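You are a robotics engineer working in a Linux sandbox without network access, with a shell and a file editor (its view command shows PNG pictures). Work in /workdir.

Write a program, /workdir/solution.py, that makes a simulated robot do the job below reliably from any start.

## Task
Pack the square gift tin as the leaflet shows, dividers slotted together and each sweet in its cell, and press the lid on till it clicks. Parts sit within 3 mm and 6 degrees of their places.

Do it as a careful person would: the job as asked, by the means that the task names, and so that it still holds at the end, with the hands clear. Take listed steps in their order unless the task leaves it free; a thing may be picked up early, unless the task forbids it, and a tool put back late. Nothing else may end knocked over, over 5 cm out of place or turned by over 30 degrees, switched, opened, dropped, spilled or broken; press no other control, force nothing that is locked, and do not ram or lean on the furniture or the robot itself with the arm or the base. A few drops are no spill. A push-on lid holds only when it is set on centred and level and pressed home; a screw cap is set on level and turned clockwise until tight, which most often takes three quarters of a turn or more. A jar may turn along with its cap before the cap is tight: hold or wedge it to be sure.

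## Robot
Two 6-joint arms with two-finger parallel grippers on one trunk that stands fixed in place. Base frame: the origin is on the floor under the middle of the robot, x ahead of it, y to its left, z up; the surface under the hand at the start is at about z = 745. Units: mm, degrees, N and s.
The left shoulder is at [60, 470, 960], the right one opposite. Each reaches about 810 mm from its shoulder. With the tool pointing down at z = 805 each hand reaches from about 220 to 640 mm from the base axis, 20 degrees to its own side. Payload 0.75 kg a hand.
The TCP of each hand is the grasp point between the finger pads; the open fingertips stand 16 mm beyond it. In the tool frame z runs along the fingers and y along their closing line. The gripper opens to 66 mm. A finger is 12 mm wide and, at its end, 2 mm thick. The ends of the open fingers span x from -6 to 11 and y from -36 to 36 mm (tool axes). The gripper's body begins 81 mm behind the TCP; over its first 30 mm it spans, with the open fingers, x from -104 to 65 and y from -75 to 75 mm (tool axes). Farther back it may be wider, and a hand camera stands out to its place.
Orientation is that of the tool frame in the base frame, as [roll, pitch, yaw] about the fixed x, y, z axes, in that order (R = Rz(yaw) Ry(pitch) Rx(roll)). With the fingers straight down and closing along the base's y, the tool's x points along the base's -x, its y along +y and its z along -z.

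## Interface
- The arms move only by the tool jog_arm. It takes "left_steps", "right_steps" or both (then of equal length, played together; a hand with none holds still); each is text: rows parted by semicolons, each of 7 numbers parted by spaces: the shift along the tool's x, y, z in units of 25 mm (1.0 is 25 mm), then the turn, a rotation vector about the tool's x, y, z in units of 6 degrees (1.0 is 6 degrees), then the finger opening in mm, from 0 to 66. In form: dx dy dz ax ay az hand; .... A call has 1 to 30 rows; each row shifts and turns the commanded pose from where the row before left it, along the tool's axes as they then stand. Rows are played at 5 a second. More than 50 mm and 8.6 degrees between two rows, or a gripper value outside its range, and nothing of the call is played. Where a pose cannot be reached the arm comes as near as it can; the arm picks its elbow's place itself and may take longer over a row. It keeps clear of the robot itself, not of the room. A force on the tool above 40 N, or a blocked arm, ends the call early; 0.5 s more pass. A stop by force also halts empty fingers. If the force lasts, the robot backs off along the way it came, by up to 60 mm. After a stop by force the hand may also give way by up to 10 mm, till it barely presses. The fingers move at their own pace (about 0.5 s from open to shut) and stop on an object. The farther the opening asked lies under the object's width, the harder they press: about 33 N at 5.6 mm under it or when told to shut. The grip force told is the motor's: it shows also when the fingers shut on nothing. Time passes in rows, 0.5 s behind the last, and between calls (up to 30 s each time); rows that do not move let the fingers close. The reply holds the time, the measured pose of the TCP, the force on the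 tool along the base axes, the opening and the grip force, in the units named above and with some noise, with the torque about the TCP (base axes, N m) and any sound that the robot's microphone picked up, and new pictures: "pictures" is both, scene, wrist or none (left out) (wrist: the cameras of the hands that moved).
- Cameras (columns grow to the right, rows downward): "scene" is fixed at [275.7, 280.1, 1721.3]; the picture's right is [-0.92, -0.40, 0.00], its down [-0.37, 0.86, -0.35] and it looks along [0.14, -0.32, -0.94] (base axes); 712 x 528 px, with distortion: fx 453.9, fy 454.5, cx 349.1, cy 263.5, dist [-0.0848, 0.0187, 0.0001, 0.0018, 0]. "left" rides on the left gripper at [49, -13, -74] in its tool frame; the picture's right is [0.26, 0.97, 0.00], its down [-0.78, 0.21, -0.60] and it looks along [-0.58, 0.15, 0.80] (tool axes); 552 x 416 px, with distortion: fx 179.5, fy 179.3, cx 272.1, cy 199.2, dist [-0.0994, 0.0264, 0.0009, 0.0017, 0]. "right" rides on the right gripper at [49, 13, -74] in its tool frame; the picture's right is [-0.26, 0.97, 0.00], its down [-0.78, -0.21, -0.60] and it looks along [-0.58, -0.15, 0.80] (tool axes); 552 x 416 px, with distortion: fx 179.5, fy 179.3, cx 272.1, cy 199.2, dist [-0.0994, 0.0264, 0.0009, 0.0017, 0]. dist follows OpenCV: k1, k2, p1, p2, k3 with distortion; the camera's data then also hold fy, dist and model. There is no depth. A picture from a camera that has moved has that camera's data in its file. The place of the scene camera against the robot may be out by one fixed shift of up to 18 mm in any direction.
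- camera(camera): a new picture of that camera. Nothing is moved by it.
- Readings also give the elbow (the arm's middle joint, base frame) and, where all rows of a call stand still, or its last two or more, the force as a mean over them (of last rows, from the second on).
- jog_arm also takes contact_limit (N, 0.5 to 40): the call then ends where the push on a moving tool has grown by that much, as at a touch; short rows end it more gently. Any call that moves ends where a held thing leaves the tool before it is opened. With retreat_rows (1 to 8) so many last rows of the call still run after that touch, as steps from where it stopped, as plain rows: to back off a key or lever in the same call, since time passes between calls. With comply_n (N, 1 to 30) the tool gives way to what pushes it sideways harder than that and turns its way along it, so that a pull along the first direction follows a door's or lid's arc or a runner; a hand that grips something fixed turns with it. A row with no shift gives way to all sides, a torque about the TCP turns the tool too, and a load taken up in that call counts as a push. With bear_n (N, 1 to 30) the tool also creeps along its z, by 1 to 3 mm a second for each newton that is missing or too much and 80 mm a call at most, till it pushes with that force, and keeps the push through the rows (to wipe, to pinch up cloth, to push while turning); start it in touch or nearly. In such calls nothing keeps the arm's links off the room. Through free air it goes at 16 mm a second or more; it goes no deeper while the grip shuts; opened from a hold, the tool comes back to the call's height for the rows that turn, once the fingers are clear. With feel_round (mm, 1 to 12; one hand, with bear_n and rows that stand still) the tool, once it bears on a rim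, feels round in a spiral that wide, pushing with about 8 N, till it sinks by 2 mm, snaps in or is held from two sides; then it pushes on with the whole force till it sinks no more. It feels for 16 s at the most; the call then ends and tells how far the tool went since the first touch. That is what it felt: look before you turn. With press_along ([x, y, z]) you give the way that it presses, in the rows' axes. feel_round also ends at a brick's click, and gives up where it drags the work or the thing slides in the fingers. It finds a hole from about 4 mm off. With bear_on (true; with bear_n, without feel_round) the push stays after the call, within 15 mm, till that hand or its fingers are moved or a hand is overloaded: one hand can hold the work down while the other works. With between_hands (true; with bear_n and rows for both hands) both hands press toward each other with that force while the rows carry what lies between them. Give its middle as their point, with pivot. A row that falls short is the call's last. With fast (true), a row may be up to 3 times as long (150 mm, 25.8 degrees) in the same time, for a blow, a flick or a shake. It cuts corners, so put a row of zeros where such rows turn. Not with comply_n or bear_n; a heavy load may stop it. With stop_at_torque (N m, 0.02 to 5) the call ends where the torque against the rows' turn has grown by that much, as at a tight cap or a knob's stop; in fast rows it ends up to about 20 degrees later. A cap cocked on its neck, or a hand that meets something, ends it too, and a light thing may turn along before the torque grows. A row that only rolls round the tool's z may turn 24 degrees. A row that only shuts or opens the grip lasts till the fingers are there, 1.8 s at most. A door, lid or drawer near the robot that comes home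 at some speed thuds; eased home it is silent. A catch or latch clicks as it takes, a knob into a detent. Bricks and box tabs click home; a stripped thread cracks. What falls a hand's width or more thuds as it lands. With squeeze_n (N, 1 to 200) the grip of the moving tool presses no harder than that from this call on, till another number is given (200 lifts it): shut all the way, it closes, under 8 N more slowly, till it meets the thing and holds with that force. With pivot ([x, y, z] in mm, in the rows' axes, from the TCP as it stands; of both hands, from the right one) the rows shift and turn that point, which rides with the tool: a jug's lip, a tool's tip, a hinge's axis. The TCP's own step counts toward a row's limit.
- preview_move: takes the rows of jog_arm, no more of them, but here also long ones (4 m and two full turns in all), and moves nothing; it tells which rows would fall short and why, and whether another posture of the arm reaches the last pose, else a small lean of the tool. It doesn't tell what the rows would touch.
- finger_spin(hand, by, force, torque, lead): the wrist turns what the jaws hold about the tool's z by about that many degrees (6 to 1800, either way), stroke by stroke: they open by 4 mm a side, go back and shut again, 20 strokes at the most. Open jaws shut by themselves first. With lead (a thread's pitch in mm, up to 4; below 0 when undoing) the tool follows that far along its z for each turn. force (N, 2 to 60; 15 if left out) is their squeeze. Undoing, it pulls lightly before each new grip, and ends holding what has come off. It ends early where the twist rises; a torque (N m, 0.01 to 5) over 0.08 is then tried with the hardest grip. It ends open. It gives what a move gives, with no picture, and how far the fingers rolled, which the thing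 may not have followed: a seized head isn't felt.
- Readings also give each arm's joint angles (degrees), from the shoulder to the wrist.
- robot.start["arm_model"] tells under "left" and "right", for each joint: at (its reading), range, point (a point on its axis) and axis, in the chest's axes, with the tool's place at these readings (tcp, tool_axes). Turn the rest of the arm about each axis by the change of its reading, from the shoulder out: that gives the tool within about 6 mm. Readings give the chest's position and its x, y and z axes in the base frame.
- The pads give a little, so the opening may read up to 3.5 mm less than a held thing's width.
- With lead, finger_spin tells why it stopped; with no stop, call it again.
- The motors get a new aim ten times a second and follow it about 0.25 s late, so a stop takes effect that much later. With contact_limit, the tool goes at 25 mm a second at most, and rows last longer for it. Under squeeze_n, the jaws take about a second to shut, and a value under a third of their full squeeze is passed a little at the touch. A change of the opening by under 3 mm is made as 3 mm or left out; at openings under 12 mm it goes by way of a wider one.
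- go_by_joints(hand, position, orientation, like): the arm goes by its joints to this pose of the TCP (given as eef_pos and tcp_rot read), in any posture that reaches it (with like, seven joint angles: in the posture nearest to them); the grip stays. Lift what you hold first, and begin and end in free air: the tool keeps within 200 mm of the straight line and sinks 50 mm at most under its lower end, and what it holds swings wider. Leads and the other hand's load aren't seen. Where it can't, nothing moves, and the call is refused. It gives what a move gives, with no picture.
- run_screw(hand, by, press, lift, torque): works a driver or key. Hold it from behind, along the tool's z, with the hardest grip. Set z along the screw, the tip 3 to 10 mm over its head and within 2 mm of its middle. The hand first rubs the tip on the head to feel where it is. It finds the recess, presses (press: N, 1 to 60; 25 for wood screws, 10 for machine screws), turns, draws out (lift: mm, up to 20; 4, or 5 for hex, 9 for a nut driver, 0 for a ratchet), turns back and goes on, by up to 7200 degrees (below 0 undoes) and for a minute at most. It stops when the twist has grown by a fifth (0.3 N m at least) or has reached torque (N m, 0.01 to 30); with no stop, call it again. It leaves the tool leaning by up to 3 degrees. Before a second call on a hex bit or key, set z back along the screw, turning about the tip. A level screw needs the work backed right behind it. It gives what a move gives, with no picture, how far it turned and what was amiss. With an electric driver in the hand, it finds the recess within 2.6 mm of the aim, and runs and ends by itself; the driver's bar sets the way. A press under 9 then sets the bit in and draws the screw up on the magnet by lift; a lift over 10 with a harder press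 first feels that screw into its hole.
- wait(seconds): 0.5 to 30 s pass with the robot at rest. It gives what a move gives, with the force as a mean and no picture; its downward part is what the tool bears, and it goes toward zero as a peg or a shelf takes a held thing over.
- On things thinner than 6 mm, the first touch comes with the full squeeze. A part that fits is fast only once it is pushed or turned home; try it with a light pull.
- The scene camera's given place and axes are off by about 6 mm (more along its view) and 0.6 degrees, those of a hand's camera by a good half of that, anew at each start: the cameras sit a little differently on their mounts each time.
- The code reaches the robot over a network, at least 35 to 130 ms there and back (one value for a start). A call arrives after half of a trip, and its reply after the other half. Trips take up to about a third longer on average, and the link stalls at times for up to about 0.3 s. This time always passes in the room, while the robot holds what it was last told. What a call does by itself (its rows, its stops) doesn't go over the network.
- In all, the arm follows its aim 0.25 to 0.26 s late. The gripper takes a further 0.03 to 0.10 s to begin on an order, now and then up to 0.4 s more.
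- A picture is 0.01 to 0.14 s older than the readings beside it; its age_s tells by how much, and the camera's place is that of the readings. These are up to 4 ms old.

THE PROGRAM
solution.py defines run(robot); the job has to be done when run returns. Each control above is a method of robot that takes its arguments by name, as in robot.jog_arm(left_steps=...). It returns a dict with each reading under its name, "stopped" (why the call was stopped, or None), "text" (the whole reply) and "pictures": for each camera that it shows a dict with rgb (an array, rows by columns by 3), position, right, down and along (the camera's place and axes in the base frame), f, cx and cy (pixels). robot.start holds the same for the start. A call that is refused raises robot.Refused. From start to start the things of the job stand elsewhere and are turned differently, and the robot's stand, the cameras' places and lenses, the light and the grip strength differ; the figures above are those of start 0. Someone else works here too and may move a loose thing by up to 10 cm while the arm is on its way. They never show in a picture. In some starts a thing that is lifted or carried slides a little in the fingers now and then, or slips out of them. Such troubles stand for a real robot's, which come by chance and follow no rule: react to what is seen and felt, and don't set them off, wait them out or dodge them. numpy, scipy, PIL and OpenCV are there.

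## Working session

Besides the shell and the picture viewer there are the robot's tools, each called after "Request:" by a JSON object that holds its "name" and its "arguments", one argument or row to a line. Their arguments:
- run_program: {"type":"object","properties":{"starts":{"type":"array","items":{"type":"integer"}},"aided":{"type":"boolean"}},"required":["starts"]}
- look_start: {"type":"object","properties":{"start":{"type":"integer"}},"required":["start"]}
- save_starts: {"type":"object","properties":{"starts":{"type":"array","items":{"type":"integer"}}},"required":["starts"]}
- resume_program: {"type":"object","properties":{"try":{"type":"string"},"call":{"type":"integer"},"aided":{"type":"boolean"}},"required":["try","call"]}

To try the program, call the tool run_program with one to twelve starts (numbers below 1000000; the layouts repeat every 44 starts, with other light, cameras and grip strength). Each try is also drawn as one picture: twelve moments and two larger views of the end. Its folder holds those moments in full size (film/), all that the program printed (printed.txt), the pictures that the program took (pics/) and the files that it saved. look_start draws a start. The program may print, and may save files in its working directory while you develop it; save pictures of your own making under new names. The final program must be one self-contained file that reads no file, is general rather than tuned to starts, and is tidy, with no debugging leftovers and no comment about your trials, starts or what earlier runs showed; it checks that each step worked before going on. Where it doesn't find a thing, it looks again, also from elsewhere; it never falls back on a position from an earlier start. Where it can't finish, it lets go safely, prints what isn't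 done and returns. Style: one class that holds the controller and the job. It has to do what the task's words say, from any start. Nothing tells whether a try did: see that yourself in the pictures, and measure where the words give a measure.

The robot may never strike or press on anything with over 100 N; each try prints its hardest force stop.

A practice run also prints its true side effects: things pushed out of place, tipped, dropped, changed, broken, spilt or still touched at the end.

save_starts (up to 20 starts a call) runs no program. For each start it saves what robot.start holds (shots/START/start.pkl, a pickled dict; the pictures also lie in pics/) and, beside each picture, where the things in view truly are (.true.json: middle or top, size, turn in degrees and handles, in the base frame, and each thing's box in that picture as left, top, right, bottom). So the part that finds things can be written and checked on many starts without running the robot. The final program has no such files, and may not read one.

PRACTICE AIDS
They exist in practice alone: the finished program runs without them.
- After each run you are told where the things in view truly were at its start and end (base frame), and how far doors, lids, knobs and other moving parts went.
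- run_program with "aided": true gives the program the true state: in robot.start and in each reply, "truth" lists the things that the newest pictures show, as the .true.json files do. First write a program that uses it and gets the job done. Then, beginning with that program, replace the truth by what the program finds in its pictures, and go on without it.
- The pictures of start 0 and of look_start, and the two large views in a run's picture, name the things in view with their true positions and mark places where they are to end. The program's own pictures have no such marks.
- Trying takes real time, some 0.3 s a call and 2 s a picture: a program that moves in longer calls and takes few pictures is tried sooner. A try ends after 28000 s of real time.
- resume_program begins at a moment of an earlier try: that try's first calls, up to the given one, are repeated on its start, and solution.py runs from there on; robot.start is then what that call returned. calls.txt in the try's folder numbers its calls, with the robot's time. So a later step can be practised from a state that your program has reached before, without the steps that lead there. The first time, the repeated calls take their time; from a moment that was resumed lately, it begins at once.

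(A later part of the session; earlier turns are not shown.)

```bash
cd /workdir && cat src/c_plan.py src/d_ctl.py
```

```text
# ---------------------------------------------------------------------------------- planning

# How each thing is held: height of the hold over its foot, how far the fingertips reach beyond
# the hold, its width there, and the squeeze (soft food dents from 7 N on).
HOLDS = {"tin": SimpleNamespace(height=38.0, depth=0.0, width=2.5, squeeze=200),
         "lid": SimpleNamespace(height=36.0, depth=9.0, width=27.0, squeeze=200),
         "card": SimpleNamespace(height=14.0, depth=0.0, width=2.4, squeeze=200),
         "blondie": SimpleNamespace(height=9.5, depth=0.0, width=32.0, squeeze=3),
         "fudge": SimpleNamespace(height=12.5, depth=0.0, width=29.0, squeeze=3),
         "snowball": SimpleNamespace(height=16.0, depth=4.0, width=32.0, squeeze=3)}
LET_GO = 5.0                        # by so much the fingers open in a cell
HOVER = TABLE + TIN_TOP + 16.0      # a carried thing's foot stays this high
FINGER_ENDS = corners((-1.3, 8.9, 0, 0.6, 15.7)), corners((-15.9, 17, 4.1, 19.1, -25))
HAND_BODY = corners((-28, 28, -75, 75, -81), (-104, 65, -26, 26, -81), (45, 60, -25, 25, -68),
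                    (-112, 40, -26, 26, -145), (-45, 45, -45, 45, -220))
HAND = np.r_[HAND_BODY, corners((-6, 11, -20, 20, 16))]
DIRECTIONS = np.array([(turn("z", around) @ turn("y", slant))[:3, 2]
                       for around in range(0, 360, 15) for slant in range(30, 151, 20)])


def clearance(points, others):
    """The width of the gap between two convex clouds of points."""
    return ((points @ DIRECTIONS.T).min(0) - (others @ DIRECTIONS.T).max(0)).max()


def reachable(side, pose):
    wrist = pose[:3, 3] - WRIST * pose[:3, 2]
    if not 230 < np.linalg.norm(wrist - shoulder(side)) < REACH or pose[0, 3] < 245:
        return False
    q = joints_for(side, pose)
    return abs(q[3]) < 95 and 16 < q[4] < 118 and abs(q[5]) < 155


def within_reach(side, pose, bend=22):
    """The pose, leaned outward about the fingertips as far as it takes to keep the elbow so far bent."""
    tip = carry(pose, TIP)
    pivot = shift(*tip) @ turn("z", bearing(side, tip))
    for lean in range(0, 40, 2):
        leaned = pivot @ turn("y", -lean) @ inverse(pivot) @ pose
        if joints_for(side, leaned)[2] > bend:
            break
    return leaned


def lookout(side, x, y, way):
    """A tool pose whose camera sees that spot of the table from so far, clear of the fingers."""
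    outward = bearing(side, (x, y))
    for lean in range(-4, 60, 4):
        pose = shift(x, y, TABLE) @ turn("z", outward) @ turn("y", 180 - lean) @ shift(0.14 * way - 49, 0, 74 - way)
        pose = shift(z=max(0, CLEAR - carry(pose, TIP)[2])) @ pose
        if reachable(side, pose):
            return pose
    return None


def viewpoints(side, camera, mount, things, other=None):
    """Tool poses from which the shut hand's camera measures these things well, best first.

    Each thing is (kind, pose, doubt, solids that hide it, solids that look like it). The poses
    keep clear of the leaflet and of the other hand, if that is given as a cloud of points.
    """
    random = np.random.default_rng(1)
    middle = things[0][1][:3, 3] * (1, 1, 0) + (0, 0, TABLE + TIN_TOP)
    found = []
    for _ in range(9000):
        swing, lean, spin, way, across, up = random.uniform((-70, 0, -150, 160, -42, 12), (70, 44, 150, 330, 42, 40))
        tool = turn("z", bearing(side, middle) + swing) @ turn("y", 180 - lean) @ turn("z", spin)
        sight = tool @ mount @ turn("x", up) @ turn("y", across)
        tool = shift(*middle - carry(sight, (0, 0, way))) @ tool
        hand = carry(tool, HAND)
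        if hand[:, 2].min() < CLEAR or hand[:, 0].max() > max(590, middle[0] + 130) or not reachable(side, tool):
            continue
        if other is not None and (clearance(hand, other) < 45 or SIGN[side] * (hand - other.mean(0))[:, 1].mean() < 60):
            continue
        view = SimpleNamespace(**{**vars(camera), "pose": tool @ mount, "hands": gripper(tool, 0)})
        worth = 0.0
        for kind, pose, doubt, solids, alike in things:
            edges = visible_edges(view, kind, pose, solids, alike)
            motion = np.concatenate([np.zeros((1, 6))] + [part.motion for part in edges])
            worth += np.linalg.slogdet(motion.T @ motion + np.diag(1 / np.square(doubt)))[1] + 2 * math.log(len(motion))
        found.append((worth, tool))
        if len(found) == 300:
            break
    return [tool for _, tool in sorted(found, key=lambda item: -item[0])]


def varied(side, poses, count, known):
    """Picks the poses whose joint angles differ most from each other and from the known ones."""
    joints = np.array([joints_for(side, pose) for pose in poses])
    weights, chosen, known = (2, 1, 1, 1, 1, 0.5), [], list(known)
    for _ in range(count):
        index = distance.cdist(joints * weights, np.array(known) * weights).min(1).argmax() if known else 0
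        known.append(joints[index])
        chosen.append(poses[index])
    return chosen


def finger_room(tool, gap):
    """Least distance of the fingers from the rim and from the dividers round their cell, in the tin's frame."""
    cell = CELL * np.round(carry(tool, TIP) / CELL)
    low, high = (np.concatenate([carry(frame, end) for frame in finger_frames(tool, gap)]) for end in FINGER_ENDS)
    at_rim, at_dividers = (low + (high - low) * ((z - low[:, 2:]) / (high - low)[:, 2:])
                           for z in (TIN_TOP, TIN_FLOOR + SIZE["card"][2]))
    return min(TIN_IN - np.abs(at_rim[:, :2]).max(), SLOT - 1.2 - np.abs(at_dividers - cell)[:, :2].max())


def grips(kind):
    """Ways to hold a thing: a cost, and the tool's pose in the thing's frame."""
    hold = HOLDS[kind]
    spots = {"tin": [((x / 40) ** 2, shift(x, y)) for x in (-50, -25, 0, 25, 50) for y in (-91.2, 91.2)],
             "lid": [(0, turn("z", yaw)) for yaw in range(0, 90, 15)],
             "card": [(0, shift()), (15, shift(-48))]}.get(kind, [(0, shift())])
    for (cost, spot), lean in itertools.product(spots, range(-20, 41 if kind == "lid" else 33, 4)):
        yield cost + (lean / 10) ** 2, spot @ shift(z=hold.height) @ pointing_down(0, lean) @ shift(z=hold.depth)


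def in_cell(kind, pose, tin):
    return kind in SWEETS and np.abs(carry(inverse(tin), pose[:3, 3])[:2]).max() < TIN_IN


def stances(kind, pose, tin):
    """The turns in which a symmetric thing may be taken or put; in a cell it may be tipped off the wall."""
    rolls = (0, -4, 4, -7, 7) if in_cell(kind, pose, tin) and apart(pose, tin) > SLOT else (0,)
    return [SimpleNamespace(angle=angle, cost=(roll / 6) ** 2, pose=turn("z", angle) @ tipped(kind, roll))
            for angle in range(0, 360, PERIOD[kind]) for roll in rolls]


def tipped(kind, roll):
    return shift(z=SIZE[kind][1] / 2 * abs(math.sin(math.radians(roll)))) @ turn("x", roll)


def strain(side, kind, pose, grip, tin):
    """What it costs a hand to hold a thing at this pose, infinite where it cannot."""
    tool = pose @ grip
    if not (reachable(side, tool) and reachable(side, shift(z=max(20, HOVER - pose[2, 3])) @ tool)):
        return math.inf
    near_tin = apart(pose, tin) < 230 and kind != "lid"
    if carry(tool, HAND_BODY)[:, 2].min() < TABLE + (TIN_TOP + 4 if near_tin else 30):
        return math.inf
    q = joints_for(side, tool)
    cost = (q[5] / 110) ** 4 + (q[3] / 70) ** 2 + 4 * (30 / q[2]) ** 3 + 8 / q[4]
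    if in_cell(kind, pose, tin):
        room = finger_room(inverse(tin) @ tool, HOLDS[kind].width + LET_GO)
        cost += math.inf if room < -2.5 else 0.8 * max(0, 3 - room) ** 2
    return cost


def plan(side, kind, source, target, tin):
    """The easiest way for a hand to take a thing from one pose to another; its cost is infinite if there is none.

    The tin has to end in the very heading asked for, and the fudge should, for its pecan's sake.
    """
    takes, puts = stances(kind, source, tin), stances(kind, target, tin)
    change = np.subtract.outer([take.angle for take in takes], [put.angle for put in puts])
    fine = np.where(change % {"tin": 360, "fudge": 180}.get(kind, 1), math.inf if kind == "tin" else 10, 0)
    best = SimpleNamespace(cost=math.inf)
    for cost, grip in sorted(grips(kind), key=lambda item: item[0]):
        if cost > best.cost:
            break
        first = [take.cost + strain(side, kind, source @ take.pose, grip, tin) for take in takes]
        if min(first) == math.inf:
            continue
        last = [put.cost + strain(side, kind, target @ put.pose, grip, tin) for put in puts]
        costs = cost + np.add.outer(first, last) + fine
        if costs.min() < best.cost:
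            i, j = np.unravel_index(costs.argmin(), costs.shape)
            best = SimpleNamespace(side=side, cost=costs.min(), grip=grip, take=takes[i].pose, put=puts[j].pose)
    return best


def route(kind, source, place, tin, empty_cells):
    """The first leg of the easiest way to a place in the tin: direct, or to an empty cell for the other hand."""
    ways = [SimpleNamespace(**vars(plan(side, kind, source, tin @ place, tin)), stop=place) for side in OTHER]
    for cell in empty_cells if min(way.cost for way in ways) > 18 else []:
        way = SimpleNamespace(**vars(plan(RIGHT, kind, source, tin @ cell, tin)), stop=cell)
        way.cost += 6 + plan(LEFT, kind, tin @ cell, tin @ place, tin).cost
        ways.append(way)
    return min(ways, key=lambda way: way.cost)


def border(pose, length, width):
    """Points all round a rectangle."""
    x, y = np.linspace(-length / 2, length / 2, 20), np.linspace(-width / 2, width / 2, 20)
    return carry(pose, [(a, b, 0) for a, b in [*itertools.product(x, y[[0, -1]]), *itertools.product(x[[0, -1]], y)]])


def tin_spots(tin, obstacles, edge_x):
    """Free spots to slide the tin to, those that serve both arms best first."""
    def overhang(pose):
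        return edge_x - carry(pose, corners((-TIN_OUT, TIN_OUT, -TIN_OUT, TIN_OUT, 0)))[:, 0].min()

    def room(pose):
        sides = np.abs(carry(inverse(pose), obstacles)[:, :2]).max(1).min(initial=500) - TIN_OUT
        off_leaflet = 0.5 * (tin[0, 3] - pose[0, 3]) + 8 - 0.3 * abs(pose[1, 3] - tin[1, 3])
        return np.array([sides - 14, pose[0, 3] - edge_x - 72, off_leaflet])

    def cost(pose):
        left, right = (math.hypot(*(pose[:3, 3] - shoulder(side))[:2]) for side in (LEFT, RIGHT))
        return ((max(0, left - 560) / 16) ** 2 + (max(0, right - 520) / 36) ** 2 + max(0, overhang(pose) + 5) / 8
                + (wrap(yaw_of(pose), 90) / 20) ** 2 + apart(pose, tin) / 150)

    square_up = -wrap(yaw_of(tin), 90)
    spots = [shift(x, y) @ level(tin, TABLE) @ turn("z", square_up * part)
             for x in range(-260, 1, 10) for y in range(-200, 201, 10) for part in (0, 0.5, 0.8, 1)]
    needed = np.minimum(room(tin) - 1, 0)
    for spot in sorted(spots, key=cost):
        if all(np.all(room(blend(tin, spot, part)) >= needed) for part in np.linspace(1, 0.1, 10)):
            yield spot


def explain(sightings, mounts):
    """The joint offsets, camera mounts and places of the tin that agree best with all sightings.

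    A sighting holds what one hand's camera saw of its own fingers (stay None) or of the tin during
    one of its stays at one place.
    """
    places = {seen.stay: level(seen.pose, TABLE) for seen in sightings if seen.stay is not None}
    doubt = np.array([1, 1, 1, 2.5, 2.5, 2.5, 3.5, 3.5, 3.5, 0.35, 0.35, 0.35])

    def model(x):
        hands = dict(zip(mounts, x[:24].reshape(2, 12) * doubt))
        return SimpleNamespace(offset={side: part[:6] for side, part in hands.items()},
                               mount={side: mounts[side] @ twist(part[6:]) for side, part in hands.items()},
                               tin={stay: places[stay] @ shift(a, b) @ turn("z", c)
                                    for stay, (a, b, c) in zip(places, x[24:].reshape(-1, 3))})

    def errors(x):
        now, parts = model(x), [x[:24], x[24:] / 100]
        for seen in sightings:
            pose = now.mount[seen.side] @ seen.from_camera
            if seen.stay is not None:
                pose = inverse(now.tin[seen.stay]) @ tool_pose(seen.side, seen.joints + now.offset[seen.side]) @ pose
            parts.append(seen.weight @ untwist(pose))
        return np.concatenate(parts)

    solution = least_squares(errors, np.zeros(24 + 3 * len(places)), method="lm", ftol=1e-4)
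    return model(solution.x), 2 * solution.cost


# ----------------------------------------------------------------------------------- the job

# The leaflet's steps: what goes in, and its places in the tin.
LEAFLET = [("card", [shift(0, y, TIN_FLOOR) for y in (SLOT, -SLOT)]),
           ("card", [shift(x, 0, TIN_FLOOR) @ turn("z", 90) for x in (SLOT, -SLOT)]),
           ("blondie", [shift(z=TIN_FLOOR)]),
           ("blondie", [shift(z=TIN_FLOOR + SIZE["blondie"][2])]),
           ("fudge", [shift(x, y, TIN_FLOOR) for x in (CELL, -CELL) for y in (CELL, -CELL)]),
           ("snowball", [shift(x, y, TIN_FLOOR) for x, y in ((CELL, 0), (0, CELL), (-CELL, 0), (0, -CELL))]),
           ("lid", [shift(z=LID_HOME)])]
STEPS = [(kind, place) for kind, places in LEAFLET for place in places]

# Spots (x, y, distance) from which each hand looks over its half of the table.
SURVEY = {LEFT: [(400, 300, 330), (620, 300, 380), (420, 170, 280), (420, 440, 280), (620, 120, 340), (700, 450, 340)],
          RIGHT: [(470, -250, 360), (400, -170, 280), (540, -170, 280), (540, -340, 280), (400, -340, 280)]}


class TinPacker:
    """Drives both arms, keeps track of the things on the table and does the job."""

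    def __init__(self, robot):
        self.robot, self.reply = robot, robot.start
        self.arms = {}
        for side in (LEFT, RIGHT):
            read, camera = self.read(side), make_view(robot.camera(camera=side)["pictures"][side])
            mount = inverse(read) @ camera.pose
            self.arms[side] = SimpleNamespace(aim=read, goal=read, lost_aim=True, opening=self.gap(side),
                                              trim=np.zeros(6), offset=np.zeros(6), camera=camera,
                                              given_mount=mount, mount=mount, load=None, hold=None, source=None)
        self.sightings, self.misfit, self.stay = [], 0.0, 0
        self.tin, self.tin_lost, self.spot, self.tray, self.edge = None, True, None, None, 240.0
        self.loose, self.packed, self.way = [], [], None
        self.heard = ""

    # ------------------------------------------------------------------------------ the arms

    def read(self, side):
        pose = shift(*self.reply[side + "_eef_pos"])
        pose[:3, :3] = Rotation.from_euler("xyz", self.reply[side + "_tcp_rot"], degrees=True).as_matrix()
        return pose

    def gap(self, side):
        return float(self.reply[side + "_finger_gap"])

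    def joints(self, side):
        return joints_for(side, self.read(side)) + self.arms[side].offset

    def tool(self, side):
        """Where the tool truly is, as far as the calibration knows."""
        return tool_pose(side, self.joints(side))

    def command(self, side, q, lead=0.0):
        """The pose to ask for so that the arm comes to rest at the true joint angles q."""
        arm = self.arms[side]
        return tool_pose(side, q - arm.offset - sag(q) + arm.trim + lead)

    def jump(self, side, pose):
        """Goes to a pose in free air by an absolute order, after which the arm's aim is known."""
        arm = self.arms[side]
        aim = self.command(side, joints_for(side, pose))
        angles = Rotation.from_matrix(aim[:3, :3]).as_euler("xyz", degrees=True)
        self.reply = self.robot.go_by_joints(hand=side, position=aim[:3, 3].tolist(), orientation=angles.tolist())
        arm.aim, arm.goal, arm.lost_aim = aim, pose, False

    def play(self, side, aims, **options):
        """Plays commanded poses as rows; raises if the robot ends the call early."""
        arm = self.arms[side]
        for first in range(0, len(aims), 30):
            rows = []
            for aim in aims[first:first + 30]:
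                step = untwist(inverse(arm.aim) @ aim) / (25, 25, 25, 6, 6, 6)
                rows.append(" ".join(f"{value:.5f}" for value in (*step, arm.opening)))
                arm.aim = aim
            self.reply = self.robot.jog_arm(**{side + "_steps": "; ".join(rows)}, **options)
            self.heard += str(self.reply.get("heard", ""))
            reason = self.reply["stopped"] or next((key for key in self.reply if "out of reach" in key), None)
            if reason:
                arm.aim, arm.goal, arm.lost_aim = self.command(side, self.joints(side)), self.tool(side), True
                raise RuntimeError(f"the {side} arm stopped: {reason}")

    def move(self, side, pose, step=20.0, straight=True, learn=0.12):
        """Moves the fingertips along a line (or by the joints, at an even height), leading the friction."""
        arm = self.arms[side]
        start, end = self.joints(side), joints_for(side, pose)
        if end[2] < 12:
            raise RuntimeError(f"the {side} arm does not reach that far")
        first, last = carry(self.tool(side), TIP), carry(pose, TIP)
        for count in itertools.count(1):
            path = [tool_pose(side, q) for q in np.linspace(start, end, count + 1)]
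            path = [shift(*(tip - carry(way, TIP)) * (straight, straight, 1)) @ way
                    for way, tip in zip(path, np.linspace(first, last, count + 1))]
            steps = np.array([untwist(inverse(a) @ b) for a, b in zip(path, path[1:])]).reshape(-1, 2, 3)
            if np.all(np.linalg.norm(steps, axis=2) < (step, min(6.0, step / 3))) or count > 150:
                break
        path = [joints_for(side, way) for way in path]
        aims, lead = [], np.zeros(6)
        for before, q in zip(path, path[1:]):
            lead = np.clip(lead + 8 * (q - before), -friction(q), friction(q))
            aims.append(self.command(side, q, lead))
        slack = np.linalg.norm(untwist(inverse(arm.aim) @ aims[0]).reshape(2, 3), axis=1)
        parts = math.ceil(max(slack / (48, 8.4)))
        aims = [blend(arm.aim, aims[0], k / parts) for k in range(1, parts)] + aims
        self.play(side, aims + [aims[-1]] * 2 + [self.command(side, end)])
        arm.goal = pose
        arm.trim = np.clip(arm.trim + learn * np.clip(end - self.joints(side), -1, 1), -2, 2)

    def miss(self, side):
        """How far the fingertips are from their goal, along the base axes."""
        return carry(self.tool(side), TIP) - carry(self.arms[side].goal, TIP)

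    def settle(self, side, pose, within=1.0, step=20.0):
        """Moves to a pose and corrects until the fingertips are there."""
        for attempt in range(8):
            self.move(side, pose, step, learn=0.3 if attempt else 0.12)
            if np.linalg.norm(self.miss(side) * (1, 1, 0.5)) < within + 0.06 * attempt:
                return

    def travel(self, side, pose):
        """Goes to a pose over everything on the table."""
        here = self.tool(side)
        rise, drop = (CLEAR - carry(end, TIP)[2] for end in (here, pose))
        if rise > 5:
            self.move(side, within_reach(side, shift(z=rise) @ here))
        if self.arms[side].lost_aim:
            self.jump(side, self.tool(side))
        self.move(side, within_reach(side, shift(z=drop) @ pose) if drop > 5 else pose, 36, straight=False)
        if drop > 5:
            self.move(side, pose)

    def set_fingers(self, side, opening):
        """Opens or shuts the fingers, no harder than what they hold can bear."""
        arm = self.arms[side]
        if opening != arm.opening:
            arm.opening = float(np.clip(opening, 0, 66))
            squeeze = HOLDS[arm.load].squeeze if arm.load else 200
            self.play(side, [arm.aim] * (3 if squeeze == 200 else 7), squeeze_n=squeeze)

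    def look(self, camera):
        """A new picture, placed by the calibration and with the hands marked as things in the way."""
        view = make_view(self.robot.camera(camera=camera)["pictures"][camera])
        if camera in self.arms:
            view.side, view.joints, view.tool = camera, joints_for(camera, self.read(camera)), self.tool(camera)
            view.pose = view.tool @ self.arms[camera].mount
        view.hands = [solid for side in self.arms for solid in gripper(self.tool(side), self.gap(side))]
        return view
```

```bash
cd /workdir && cat src/e_see.py src/f_hand.py
```

```text
    # --------------------------------------------------------------------- finding the things

    def park(self, side):
        pose = shift(360, SIGN[side] * 430, 1000) @ pointing_down(-SIGN[side] * 30, 5)
        if np.linalg.norm((self.tool(side) - pose)[:3, 3]) > 30:
            self.travel(side, pose)

    def look_around(self, side, spots):
        """Pictures of one spot (x, y, distance) after another."""
        for spot in spots:
            pose = lookout(side, *spot)
            if pose is not None:
                self.park(OTHER[side])
                self.travel(side, pose)
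                yield self.look(side)

    def contents(self, tin, kinds=tuple(SIZE)):
        """What is in the tin, as solids."""
        return [placed(body(kind, 1.5), tin @ place) for kind, place in self.packed if kind in kinds]

    def carried(self):
        return [placed(body(arm.load, 2), self.tool(side) @ arm.hold) for side, arm in self.arms.items() if arm.load]

    def spot_tin(self, view):
        """Measures the tin in a picture that shows most of it: where it was last, or anywhere else."""
        def guesses():
            if self.tin is not None:
                yield self.tin
            for _, pose in find("tin", view, (280, 740, -300, 300), 2, self.carried()):
                yield pose if self.tin is None else turned_like(pose, self.tin, 90)

        for guess in guesses():
            seen = fit("tin", guess, [view], (8, 8, 6, 2.5, 2.5, 3), 14, self.contents(guess) + self.carried())
            if seen.count > 100 and seen.share > 0.74:
                return seen
        return None

    def find_tin(self, side):
        near = [] if self.tin is None else [(*self.tin[:2, 3], 330)]
        spots = near + [(470, 0, 400), (470, 120, 380), (470, -120, 380), (590, 0, 380), (380, 0, 340)]
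        overview = [self.look("scene")] if self.tin is None else []
        for view in itertools.chain(overview, self.look_around(side, spots)):
            seen = self.spot_tin(view)
            if seen:
                self.tin, self.tin_lost = level(seen.pose @ shift(z=TIN_TOP), TABLE), False
                return
        raise RuntimeError("the tin is not to be seen")

    def learn(self, view, seen, stays):
        """Adds a sighting to the calibration, under the first of these stays of the tin that explains it."""
        doubt = np.diag([0.35, 0.35, 0.35, 0.12, 0.12, 0.12] if stays[0] is not None else [0.1] * 3 + [0.3] * 3) ** 2
        weight = np.linalg.cholesky(inverse(inverse(seen.information + 1e-4 * np.eye(6)) + doubt)).T
        for stay in stays:
            sighting = SimpleNamespace(side=view.side, joints=view.joints, pose=seen.pose, stay=stay, weight=weight,
                                       from_camera=inverse(view.pose) @ seen.pose)
            model, misfit = explain(self.sightings + [sighting], {s: arm.given_mount for s, arm in self.arms.items()})
            if misfit < self.misfit + 45:
                self.sightings.append(sighting)
                self.misfit = misfit
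                for side, arm in self.arms.items():
                    arm.offset, arm.mount = model.offset[side], model.mount[side]
                if stay is not None:
                    self.stay, self.tin = stay, model.tin[stay]
                return True
        return False

    def find_fingers(self, side):
        """Finds how the camera sits on the hand, from the fingers in its picture."""
        self.set_fingers(side, SHOWN_GAP)
        for view in self.look_around(side, [(x, SIGN[side] * y, 330) for x, y in ((440, 300), (480, 200), (400, 100))]):
            view.hands = []
            seen = fit("fingers", view.tool, [view], (3.5, 3.5, 3.5, 0.4, 0.4, 0.4), 20)
            if seen.share > 0.8 and self.learn(view, seen, [None]):
                self.set_fingers(side, 0)
                return
        raise RuntimeError(f"the {side} camera does not show its fingers")

    def calibrate(self, side, count):
        """Sights the tin from several sides; gives the evidence that its x axis runs from guide to guide."""
        arm, evidence = self.arms[side], 0.0
        self.park(OTHER[side])
        for _ in range(4):
            good = viewpoints(side, arm.camera, arm.mount, [("tin", self.tin, (3, 3, 3, 2, 2, 2), [], [])])
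            known = [seen.joints for seen in self.sightings if seen.side == side and seen.stay == self.stay]
            for pose in varied(side, good[:len(good) // 3 + 1], count, known):
                self.travel(side, pose)
                view = self.look(side)
                seen = self.spot_tin(view)
                if seen and self.learn(view, seen, [self.stay, self.stay + 1]):
                    evidence += guide_evidence(view, seen.pose) - guide_evidence(view, seen.pose @ turn("z", 90))
                    count -= 1
            if count <= 1:
                return evidence
            self.find_tin(side)
        raise RuntimeError(f"the {side} camera cannot measure the tin")

    def surroundings(self, kind, pose):
        """The solids that may hide a thing at this pose, and those that look like it."""
        solids = [placed(wall, self.tin) for wall in TIN_WALLS]
        solids += self.contents(self.tin, [other for other in SIZE if other != kind])
        alike = self.contents(self.tin, [kind])
        if kind == "card":
            alike += [placed(body(kind, 1.5), thing.pose) for thing in self.stock(kind)
                      if not overlaps(kind, pose, thing.pose[:3, 3])]
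            if apart(pose, self.tin) > 120 and pose[2, 3] < TABLE + FOOT[kind] + 4:
                solids.append(placed(RACK, pose))
        return solids, alike

    def measure(self, kind, guess, views, spread, radius):
        """A thing's pose near the guess, or None if the pictures do not bear it out."""
        seen = fit(kind, guess, views, spread, radius, *self.surroundings(kind, guess))
        least = {"lid": 50, "card": 25}.get(kind, 10)
        return seen if seen.count >= least and seen.share > (0.45 if kind in ("card", "snowball") else 0.6) else None

    def take_stock(self, side, wanted, spots):
        """Looks from one spot after another until it has found the wanted number of each kind of thing."""
        self.loose = [thing for thing in self.loose if thing.kind not in wanted]
        self.set_fingers(side, 0)
        tin = [placed(body("tin", 4), self.tin)]
        for view in self.look_around(side, spots):
            x, y, _ = carry(view.tool, (0, 0, view.tool[2, 3] - TABLE))
            span = view.pose[2, 3] - TABLE
            area = (max(self.edge + 10, x - span), min(860, x + span), y - span, y + span)
            for kind, count in wanted.items():
                for score, guess in find(kind, view, area, count + 1, tin):
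                    seen = self.measure(kind, guess, [view], (8 if kind == "card" else 3, 3, 1, 0.3, 0.3, 4), 7)
                    if not seen:
                        continue
                    same = [t for t in self.loose if t.kind == kind and overlaps(kind, t.pose, seen.pose[:3, 3])]
                    if all(score * seen.share > thing.merit for thing in same):
                        self.loose = [thing for thing in self.loose if not any(thing is old for old in same)]
                        pose = along_pecan(view, seen.pose) if kind == "fudge" else seen.pose
                        self.loose.append(SimpleNamespace(kind=kind, pose=level(pose), merit=score * seen.share,
                                                          notched=notches(view, pose) if kind == "card" else 0))
            self.loose.sort(key=lambda thing: -thing.merit)
            if all(sum(thing.merit > LOOKS[kind][1] for thing in self.stock(kind)) >= count
                   for kind, count in wanted.items()):
                break
        self.loose = [thing for kind in SIZE for thing in self.stock(kind)[:wanted.get(kind)]]

    def stock(self, kind):
        return [thing for thing in self.loose if thing.kind == kind]

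    def look_at_tin(self, *cameras):
        """Measures the tin near its last place; gives the pictures, each placed so that it agrees with the tin."""
        views = [self.look(camera) for camera in cameras]
        solids = self.contents(self.tin) + self.carried()
        seen = fit("tin", level(self.tin, TABLE), views, (4, 4, 0.4, 0.15, 0.15, 2), 15, solids)
        if seen.count < 30 or seen.share < 0.62:
            self.tin_lost = True
            raise RuntimeError("the tin is not where it was")
        self.tin = seen.pose
        for view in views[:2 * len(views) - 2]:
            alone = fit("tin", self.tin, [view], (0.7, 0.7, 0.5, 0.2, 0.2, 0.2), 4, solids)
            view.pose = self.tin @ inverse(alone.pose) @ view.pose
        return views

    def confirm(self, side, kind, pose):
        """Measures a thing that the hand is about to grip."""
        if kind == "tin":
            self.look_at_tin(side)
            return turned_like(self.tin, pose, 90)
        seen = self.measure(kind, pose, [self.look(side)], (4, 4, 0.5, 0.2, 0.2, 3), 14)
        if not seen:
            raise RuntimeError(f"the {kind} is not where it was")
        return level(seen.pose)

    def follow(self, side, spread, *watcher):
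        """Measures the tin, unless the lid hides it, and how the held thing sits in the fingers; gives its pose."""
        arm, cameras = self.arms[side], (side, *watcher)
        self.check_hold(side)
        views = [self.look(camera) for camera in cameras] if arm.load == "lid" else self.look_at_tin(*cameras)
        seen = self.measure(arm.load, views[0].tool @ arm.hold, views, spread, 14)
        if not seen:
            raise RuntimeError(f"the {arm.load} does not show in the fingers")
        arm.hold = inverse(views[0].tool) @ seen.pose
        return seen.pose

    # ------------------------------------------------------------------------------- handling

    def holds(self, side):
        """Whether the fingers still stand as wide as their load; if not, its kind has to be looked for anew."""
        arm = self.arms[side]
        if arm.load and not max(0.4, HOLDS[arm.load].width - 9) < self.gap(side) < HOLDS[arm.load].width + 7:
            self.loose = [thing for thing in self.loose if thing.kind != arm.load]
            arm.load = None
        return bool(arm.load)

    def check_hold(self, side):
        kind = self.arms[side].load
        if not self.holds(side):
            raise RuntimeError(f"the {kind} is not in the fingers")

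    def pick(self, way, kind, pose):
        """Grips a thing, looking at it on the way down."""
        side, arm, hold = way.side, self.arms[way.side], HOLDS[kind]
        top = (KNOB_TOP if kind == "lid" else SIZE[kind][2]) - hold.height + hold.depth

        def above(height):
            return shift(z=height) @ pose @ way.take @ way.grip

        self.park(OTHER[side])
        self.set_fingers(side, 48)
        self.travel(side, within_reach(side, above(top + (55 if kind == "card" else 36))))
        pose = self.confirm(side, kind, pose)
        self.set_fingers(side, hold.width + (LET_GO + 1 if in_cell(kind, pose, self.tin) else 16))
        self.settle(side, above(top + 7), 1.5)
        pose = self.confirm(side, kind, pose)
        self.settle(side, above(0), 1.0, 10)
        arm.load, arm.source = kind, pose @ way.take
        self.set_fingers(side, 0)
        arm.hold = inverse(self.tool(side)) @ arm.source
        arm.hold[1, 3] = inverse(way.grip)[1, 3]
        self.check_hold(side)

    def holding(self, side, pose, height=0.0):
        """The tool pose that puts the held thing so high above this pose in the tin."""
        return within_reach(side, self.tin @ shift(z=height) @ pose @ inverse(self.arms[side].hold), 14)

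    def lift(self, side):
        """Raises the fingertips, and what they hold, over the tin's rim."""
        arm, here = self.arms[side], self.tool(side)
        rise = HOVER - ((here @ arm.hold)[2, 3] if arm.load else carry(here, TIP)[2])
        if rise > 4:
            self.move(side, within_reach(side, shift(z=rise) @ here), 10)

    def bring(self, side, target):
        """Lifts the held thing and carries it over its place in the tin, first drawing it back from the leaflet."""
        self.lift(side)
        self.check_hold(side)
        over = self.holding(side, target, HOVER - TABLE - target[2, 3])
        if self.tool(side)[0, 3] > over[0, 3] + 150:
            self.move(side, shift(-110) @ self.tool(side))
        self.move(side, over, 24, straight=False)

    def release(self, side, more):
        """Opens the fingers by so much and draws them up."""
        self.set_fingers(side, self.gap(side) + more)
        self.arms[side].load = None
        self.lift(side)

    def watch(self, way, kind, doubt, heights):
        """Takes the free hand to where its camera sees a thing at these heights over its place in the tin."""
        side, arm = OTHER[way.side], self.arms[OTHER[way.side]]
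        target, things = self.tin @ way.stop @ way.put, []
        for height in heights:
            pose = shift(z=height) @ target
            solids, alike = self.surroundings(kind, pose)
            things.append((kind, pose, doubt, solids + gripper(pose @ way.grip, HOLDS[kind].width), alike))
        things.append(("tin", self.tin, (3, 3, 0.3, 0.1, 0.1, 2),
                       gripper(things[0][1] @ way.grip, HOLDS[kind].width) + [placed(body(kind), things[0][1])], []))
        x, y, z = SIZE[kind]
        other = np.r_[carry(way.grip, HAND), corners((-x / 2, x / 2, -y / 2, y / 2, z))]
        swept = [carry(level(target, z) @ turn("y", tilt), other) for z in (target[2, 3], HOVER) for tilt in (-5, 5)]
        poses = viewpoints(side, arm.camera, arm.mount, things, np.concatenate(swept))
        if not poses:
            raise RuntimeError("there is no place to watch from")
        self.set_fingers(side, 0)
        self.travel(side, poses[0])

    def offset(self, kind, place, pose):
        """The twist by which a thing is off its place in the tin."""
        return untwist(inverse(self.tin @ place) @ turned_like(pose, self.tin @ place, PERIOD[kind]))

    def enter_card(self, way):
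        """Gets a divider past the rim. It is barely shorter than the tin is wide, so one end goes in
        first and keeps pushing the wall while the other end follows."""
        side, watcher, target = way.side, OTHER[way.side], way.stop @ way.put
        end = -1 if way.grip[0, 2] >= 0 else 1

        def tilted(room, depth, tilt):
            corner = shift(end * (TIN_IN - room), 0, TIN_TOP - TIN_FLOOR - depth) @ turn("y", end * tilt)
            return self.holding(side, target @ corner @ shift(-end * SIZE["card"][0] / 2))

        self.bring(side, target @ shift(-7 * end))
        self.follow(side, (5, 1, 2, 3, 4, 1.5), watcher)
        self.settle(side, tilted(8, 9, 7), 2, 8)
        before = self.tin @ target
        for room in (-2.5, -5.5, -8.5):
            self.move(side, tilted(room, 8, 5), 3, learn=0)
            self.look_at_tin(side)
            if end * (inverse(before) @ self.tin @ target)[0, 3] > 1.2:
                break
        pose = self.follow(side, (2, 1, 2, 2, 3, 1), watcher)
        self.arms[side].hold = self.arms[side].hold @ shift(-(inverse(self.tin @ target) @ pose)[0, 3])
        self.move(side, tilted(-4.5, 13, 1), 2, learn=0)

    def slot_card(self, way):
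        """Lowers a divider into the guides, or into the slots of those that it crosses."""
        side, watcher, target = way.side, OTHER[way.side], way.stop @ way.put

        def off():
            return self.offset("card", target, self.follow(side, (1, 1, 2, 2, 3, 1), watcher))

        self.watch(way, "card", (4, 0.05, 2, 0.05, 4, 0.05), (50, 0))
        self.enter_card(way)
        for attempt in range(4):
            _, _, height, _, pitch, _ = off()
            if TIN_FLOOR + height + TIN_IN * abs(math.radians(pitch)) > TIN_TOP - 3:
                raise RuntimeError("the divider hangs on the rim")
            self.settle(side, self.holding(side, target, 34), 0.9, 4)
            off()
            self.move(side, self.holding(side, target, 17), 3, learn=0)
            if off()[2] < 23:
                self.move(side, self.holding(side, target, -4 - attempt), 3, learn=0)
                if np.all(np.abs(off()) < (3, 2.5, 2.2, 5, 3, 1.5)):
                    self.move(side, shift(z=-2) @ self.tool(side), learn=0)
                    self.release(side, 12)
                    return
        raise RuntimeError("the divider has not gone home")

    def set_sweet(self, way):
        side, target = way.side, way.stop @ way.put
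        self.park(OTHER[side])
        self.bring(side, target)
        self.follow(side, (3, 1, 2.5, 1.5, 3, 3))
        self.settle(side, self.holding(side, target, 42 - target[2, 3]), 2.5, 10)
        self.follow(side, (2, 1, 1.5, 1.5, 2, 3))
        self.settle(side, self.holding(side, target, 5), 2, 8)
        self.settle(side, self.holding(side, target, 0.8), 0.9, 3)
        self.release(side, LET_GO)

    def set_lid(self, way):
        """Sets the lid on centred and level, and presses harder and harder until it clicks."""
        side, watcher, target, spread = way.side, OTHER[way.side], way.stop @ way.put, (3, 3, 4, 3, 3, 3)
        self.watch(way, "lid", spread, (30,))
        self.look_at_tin(watcher)
        self.tin_lost = True
        self.bring(side, target)
        for height, within in ((21, 2), (17, 0.8)):
            self.follow(side, spread, watcher)
            self.settle(side, self.holding(side, target, height), within)
        self.heard = ""
        self.move(side, self.holding(side, target, -2), 3, learn=0)
        if np.any(np.abs(self.offset("lid", target, self.follow(side, spread, watcher))) > (5, 5, 6, 2.5, 2.5, 2)):
            raise RuntimeError("the lid does not go over the rim")
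        seat = self.holding(side, target)
        inward = turn("z", bearing(side, seat[:3, 3]))
        for depth in (18, 26, 34, 44, 54):
            self.move(side, shift(*carry(inward, (-0.35 * depth, 0, -depth))) @ seat, 3, learn=0)
            if "snap" in self.heard or "click" in self.heard:
                self.move(side, self.tool(side), learn=0)
                self.release(side, 20)
                return
        raise RuntimeError("the lid does not click")

    def put_back(self, side):
        """Sets what the hand holds down where it came from."""
        source = inverse(self.tin) @ self.arms[side].source
        self.park(OTHER[side])
        self.bring(side, source)
        self.settle(side, self.holding(side, source, 10), 0.8)
        self.move(side, self.holding(side, source), 3, learn=0)
        self.release(side, 10)
```

```bash
cd /workdir && cat src/g_job.py src/y_run.py src/z_dev.py; cat lg.sh tr.sh rs.sh
```

```text
    # -------------------------------------------------------------------------------- the job

    def free_hands(self):
        return [side for side in (RIGHT, LEFT) if not self.arms[side].load]

    def recover(self, trouble):
        """Gets the hands clear after something went wrong, and finds the tin again."""
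        self.reply = self.robot.wait(seconds=1)
        for side, arm in self.arms.items():
            if (not self.holds(side) or arm.load == "tin") and carry(self.tool(side), TIP)[2] < HOVER - 10:
                self.release(side, 4)
            self.lift(side)
        if self.tin_lost:
            self.find_tin(self.free_hands()[0])

    def persist(self, step, *arguments):
        """Does a step, and does it anew where something goes wrong."""
        trouble = None
        for _ in range(7):
            try:
                if trouble:
                    self.recover(trouble)
                return step(*arguments)
            except (RuntimeError, self.robot.Refused) as error:
                trouble = error
        raise trouble

    def survey(self, side, wanted):
        """Calibrates a hand and finds the things on its side of the table."""
        self.park(OTHER[side])
        if self.tin is None:
            self.park(side)
            self.find_tin(side)
        self.find_fingers(side)
        self.calibrate(side, 5)
        self.take_stock(side, wanted, SURVEY[side])

    def find_table_edge(self):
        self.edge = np.r_[self.obstacles(), border(self.tin, 186, 186)][:, 0].min()
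        for view in self.look_around(LEFT, [(self.edge - 20, 0, 330)]):
            self.edge = table_edge(view, self.edge)

    def find_guides(self):
        """Calibrates both hands where the tin is packed, and lays its x axis from guide to guide."""
        if sum(self.calibrate(side, 5) for side in (RIGHT, LEFT)) < 0:
            self.tin = self.tin @ turn("z", 90)

    def obstacles(self):
        points = [np.zeros((0, 3))] + [border(lid.pose, 194, 194) for lid in self.stock("lid")]
        points += [border(card.pose, 182, 24) for card in self.stock("card")]
        sweets = [thing.pose[:2, 3] for kind in ("fudge", "blondie") for thing in self.stock(kind)]
        if sweets:
            middle, size, angle = cv2.minAreaRect(np.float32(sweets))
            self.tray = shift(*middle, TABLE) @ turn("z", angle)
            points.append(border(self.tray, size[0] + 82, size[1] + 82))
        return np.concatenate(points)

    def draw_tin(self):
        """Slides the tin by its wall to the spot where it is packed, which is chosen the first time."""
        if self.spot is None:
            spots = itertools.islice(tin_spots(self.tin, self.obstacles(), self.edge), 20)
        else:
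            spots = [turned_like(self.spot, self.tin, 90)]
        for spot in spots:
            if apart(spot, self.tin) > (12 if self.spot is None else 25) or abs(yaw_of(inverse(spot) @ self.tin)) > 10:
                way = min((plan(side, "tin", self.tin, spot, self.tin) for side in self.free_hands()),
                          key=lambda way: way.cost)
                if way.cost == math.inf:
                    continue
                self.pick(way, "tin", self.tin)
                self.move(way.side, self.holding(way.side, inverse(self.tin) @ spot @ way.put), 8)
                self.tin, self.stay = spot, self.stay + 1
                self.release(way.side, 12)
                self.set_fingers(way.side, 0)
            self.spot = spot
            return

    def fetch(self, kind, place):
        """Picks up the next thing of a kind; dividers with their slots up come first, then what lies in the tin."""
        if not self.stock(kind):
            self.search(kind)
        cells = [cell for step, cell in self.to_do() if step == "snowball"]
        for thing in sorted(self.stock(kind), key=lambda thing: (-thing.notched, not in_cell(kind, thing.pose, self.tin),
                                                                 -apart(thing.pose, shift(*shoulder(RIGHT))))):
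            self.way = route(kind, thing.pose, place, self.tin, cells if kind in SWEETS else [])
            if self.way.cost < math.inf:
                others = [other for other in self.loose if other is not thing]
                self.loose = [other for other in others if other.kind != kind]
                self.pick(self.way, kind, thing.pose)
                self.loose = others
                return
        raise RuntimeError(f"no {kind} is within reach")

    def search(self, kind):
        """Looks for the things of a kind that are not packed yet: on the table, then in the tin's free cells."""
        count = sum(step == kind for step, _ in self.to_do())
        side = RIGHT if kind in SWEETS else LEFT
        spots = SURVEY[side]
        if kind in SWEETS and self.tray is not None:
            spots = [(self.tray[0, 3] + x, self.tray[1, 3], 220) for x in (60, -30, 130)] + spots
        self.take_stock(side, {kind: count}, spots)
        if kind in SWEETS and len(self.stock(kind)) < count:
            views = self.look_into_tin(side, 0)
            for _, place in self.to_do()[:-1]:
                seen = self.measure(kind, self.tin @ place, views, (7, 7, 0.3, 0.3, 0.3, 20), 24)
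                if seen and not any(overlaps(kind, thing.pose, seen.pose[:3, 3]) for thing in self.stock(kind)):
                    self.loose.append(SimpleNamespace(kind=kind, pose=seen.pose, merit=1, notched=0))

    def look_into_tin(self, side, aside):
        pose = lookout(side, self.tin[0, 3] + aside, self.tin[1, 3], 230)
        if pose is None:
            raise RuntimeError(f"the {side} camera cannot look into the tin")
        self.park(OTHER[side])
        self.set_fingers(side, 48)
        self.travel(side, pose)
        return self.look_at_tin(side)

    def judge(self, kind, place, pose, within):
        """Counts a sweet as packed if it sits so near its place, else as loose."""
        off = self.offset(kind, place, pose)
        if math.hypot(*off[:2]) < within and (kind == "snowball" or abs(off[5]) < 2 * within):
            self.packed.append((kind, place))
        else:
            self.loose.append(SimpleNamespace(kind=kind, pose=pose, merit=1, notched=0))

    def to_do(self):
        return [(kind, place) for kind, place in STEPS if not any(np.allclose(place, done) for _, done in self.packed)]

    def pack(self, kind, place):
        """Takes a thing to its place, and anew until it is seen to sit there."""
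        count = len(self.packed)
        for attempt in range(6):
            self.draw_tin()
            if len(self.free_hands()) == 2:
                self.fetch(kind, place)
            way = self.way
            if kind in SWEETS:
                self.set_sweet(way)
                guess = self.tin @ way.stop @ turn("z", yaw_of(way.put @ inverse(way.take)))
                seen = self.measure(kind, guess, self.look_at_tin(way.side), (3, 3, 0.3, 0.3, 0.3, 4), 14)
                if not seen:
                    self.loose = [thing for thing in self.loose if thing.kind != kind]
                    raise RuntimeError(f"the {kind} is not in its cell")
                self.judge(kind, place, seen.pose, 1.9 + 0.2 * attempt)
            else:
                (self.slot_card if kind == "card" else self.set_lid)(way)
                self.packed.append((kind, place))
            if len(self.packed) > count:
                return
        raise RuntimeError(f"the {kind} does not come to sit in its place")

    def review(self):
        """Looks whether the sweets round the stack are still in their places, before the lid hides them."""
        views = self.look_into_tin(RIGHT, 0)
        for kind, place in STEPS[6:-1]:
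            self.packed = [entry for entry in self.packed if not np.allclose(entry[1], place)]
            seen = self.measure(kind, self.tin @ place, views, (3, 3, 0.3, 0.3, 0.3, 4), 14)
            self.judge(kind, place, seen.pose if seen else self.tin @ place, 2.7)

    def fill(self, steps):
        """Does what is left of these steps of the leaflet, the places farthest from the tray first."""
        for kind, places in steps:
            for place in sorted(places, key=lambda place: -np.linalg.norm((self.tin @ place)[:3, 3] - shoulder(RIGHT))):
                if any(place is left for _, left in self.to_do()):
                    self.persist(self.pack, kind, place)

    def withdraw(self):
        """Lets go of anything still held and takes both hands clear."""
        self.tin_lost = False
        for side in self.arms:
            if self.holds(side):
                self.put_back(side)
        for side in self.arms:
            self.park(side)

    def finish(self):
        self.fill(LEAFLET[:-1])
        self.persist(self.review)
        self.fill(LEAFLET)

    def run(self):
        try:
            self.persist(self.survey, RIGHT, {"fudge": 4, "blondie": 2})
            self.persist(self.survey, LEFT, {"card": 4, "lid": 1})
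            for step in (self.find_table_edge, self.draw_tin, self.find_guides):
                self.persist(step)
            self.finish()
            print("The tin is packed and its lid has clicked.")
        except (RuntimeError, self.robot.Refused) as trouble:
            print(f"Not done: {', '.join(kind for kind, _ in self.to_do())} ({trouble}).")
        try:
            self.persist(self.withdraw)
        except (RuntimeError, self.robot.Refused) as trouble:
            print(f"The hands are not clear ({trouble}).")


def run(robot):
    TinPacker(robot).run()


# ---- dev harness
import pickle, time, traceback, os
np.set_printoptions(suppress=True, linewidth=200, precision=2)
LOG = open("log.txt", "w")
def log(*a):
    print(*a, file=LOG, flush=True)
class Spy:
    def __init__(s, r): s.r = r; s.start = r.start; s.Refused = r.Refused; s.n = 0; s.truth = r.start.get("truth")
    def __getattr__(s, name):
        def f(**k):
            s.n += 1
            r = getattr(s.r, name)(**k)
            if r.get("truth"): s.truth = r["truth"]
            extra = {a: b for a, b in r.items() if a not in s.start and a != "truth" and name != "camera" and "mean" not in a and "allow a turn" not in a}
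            if extra or r.get("stopped"): log("   #%d" % s.n, name, str(extra)[:300], r.get("stopped") or "")
            return r
        return f
class Dev(TinPacker):
    views = []
    def look(s, camera):
        v = super().look(camera)
        d = dict(vars(v)); d["rgb"] = v.rgb.astype(np.uint8); d["truth"] = s.robot.truth; d["call"] = s.robot.n
        d["tag"] = "/".join(f.name for f in traceback.extract_stack()[-4:-1]); d["gap"] = s.gap(camera) if v.side else 0; d["fits"] = v.fits = []
        v.number = len(s.views); s.views.append(d); return v
    plays = []
    def play(s, side, aims, **k):
        q0 = joints_for(side, s.read(side)); a0 = joints_for(side, s.arms[side].aim); t0 = s.reply["time"]
        super().play(side, aims, **k)
        s.plays.append(dict(n=s.robot.n, side=side, q0=q0, a0=a0, aims=np.array([joints_for(side, a) for a in aims]), q1=joints_for(side, s.read(side)), load=s.arms[side].load, F=s.reply[side + "_wrist_force"], T=s.reply[side + "_wrist_torque"], dt=s.reply["time"] - t0))
    def move(s, side, pose, *a, **k):
        super().move(side, pose, *a, **k)
        log("      #%d move" % s.robot.n, side[0], carry(pose, TIP).round(1), "miss", s.miss(side).round(1), "trim", s.arms[side].trim, "F", s.reply[side + "_wrist_force"], "gap", s.gap(side))
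    def set_fingers(s, side, *a, **k):
        super().set_fingers(side, *a, **k); log("      #%d fingers" % s.robot.n, side[0], a, k, s.gap(side), s.reply[side + "_grip_force"])
    def learn(s, view, seen, stays):
        m = s.misfit; ok = super().learn(view, seen, stays); a = s.arms[view.side]
        log("   learn", view.side, ok, "stay", s.stay, "+%.1f" % (s.misfit - m), a.offset, untwist(inverse(a.given_mount) @ a.mount)); return ok
    def calibrate(s, *a):
        r = super().calibrate(*a); log("  calibrated", a, "guides %.1f" % r, s.tin[:3, 3], "%.1f" % yaw_of(s.tin)); return r
    def take_stock(s, *a):
        super().take_stock(*a); log("  stock", [(t.kind, t.pose[:2, 3].round().tolist(), round(yaw_of(t.pose)), round(float(t.merit), 2)) for t in s.loose if t.kind in a[1]])
    def draw_tin(s):
        t = s.tin; super().draw_tin()
        if t is not s.tin: log("  drew tin", t[:2, 3], "%.1f" % yaw_of(t), "->", s.tin[:2, 3], "%.1f" % yaw_of(s.tin), "edge", s.edge)
    def snap(s, tag):
        n = s.robot.n + getattr(s, "base", 0); log("SNAP", n, tag, "t %.0f" % s.reply["time"])
        pickle.dump({k: v for k, v in vars(s).items() if k not in ("robot", "reply")}, open("snap%d.pkl" % n, "wb"))
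    def restore(s, run, n):
        vars(s).update(pickle.load(open("/workdir/runs/%s/snap%d.pkl" % (run, n), "rb"))); s.base = n
    def pack(s, kind, place):
        s.snap((kind, place[:3, 3])); super().pack(kind, place)
    def recover(s, trouble):
        log("TROUBLE", trouble); print("#%d" % s.robot.n, str(trouble).replace("; the commanded pose is now the measured one", "")); super().recover(trouble)
    def follow(s, side, *a):
        p = super().follow(side, *a); r = inverse(s.tin) @ p
        log("   follow", s.arms[side].load, "in tin", r[:3, 3], Rotation.from_matrix(r[:3, :3]).as_euler("xyz", degrees=True), "tip", carry(inverse(s.arms[side].hold), TIP)); return p
    def offset(s, kind, place, pose):
        r = super().offset(kind, place, pose); log("  OFFSET", kind, place[:3, 3], r); return r
    def pick(s, r, kind, pose):
        log("  PICK", r.side, kind, pose[:2, 3].round(), getattr(r, "stop", pose)[:2, 3].round(), "cost %.1f lean %.0f roll %.0f %.0f" % (r.cost, -np.degrees(np.arcsin(r.grip[2, 0])), np.degrees(np.arcsin(r.take[2, 1])), np.degrees(np.arcsin(r.put[2, 1]))), "yaw %.0f turn %.0f" % (yaw_of(pose @ r.take), yaw_of(r.put @ inverse(r.take))))
        super().pick(r, kind, pose)
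_fit = fit
def fit(kind, guess, views, *a, **k):
    r = _fit(kind, guess, views, *a, **k)
    log("    fit", kind, [v.number for v in views], "at", r.pose[:3, 3].round(1), "%.1f" % yaw_of(r.pose), "d", untwist(inverse(guess) @ r.pose).round(1), "n %d %.2f" % (r.count, r.share))
    for v in views: v.fits.append((kind, inverse(v.pose) @ r.pose, inverse(v.pose) @ guess))
    return r
def run(robot):
    t = time.time(); job = Dev(Spy(robot))
    try: main(job)
    except Exception: traceback.print_exc(); log(traceback.format_exc())
    finally:
        pickle.dump(job.views, open("views.pkl", "wb")); pickle.dump(job.plays, open("plays.pkl", "wb"))
        print("calls", job.robot.n, "sim %.0f real %.0f" % (job.reply["time"], time.time() - t))
def main(job): job.run()
#!/bin/bash
# compact log
grep -v -E "fit tin|learn " /workdir/runs/$1/log.txt | sed -E 's/ trim \[[^]]*\]//; s/  +/ /g; s/\[ /[/g; s/ \]/]/g'
#!/bin/bash
# tr.sh RUN before [count]: lines before troubles
/workdir/lg.sh $1 | grep -v -E "^ #[0-9]+ (move|fingers)" | grep -m ${3:-99} -B $2 TROUBLE | cut -c1-190
#!/bin/bash
# rs.sh RUN N [code]
cd /workdir; printf 'def main(j):\n    j.restore("%s", %s)\n    %s\n' $1 $2 "${3:-j.fill()}" > exp/resume.py; ./build.sh dev exp/resume.py
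```

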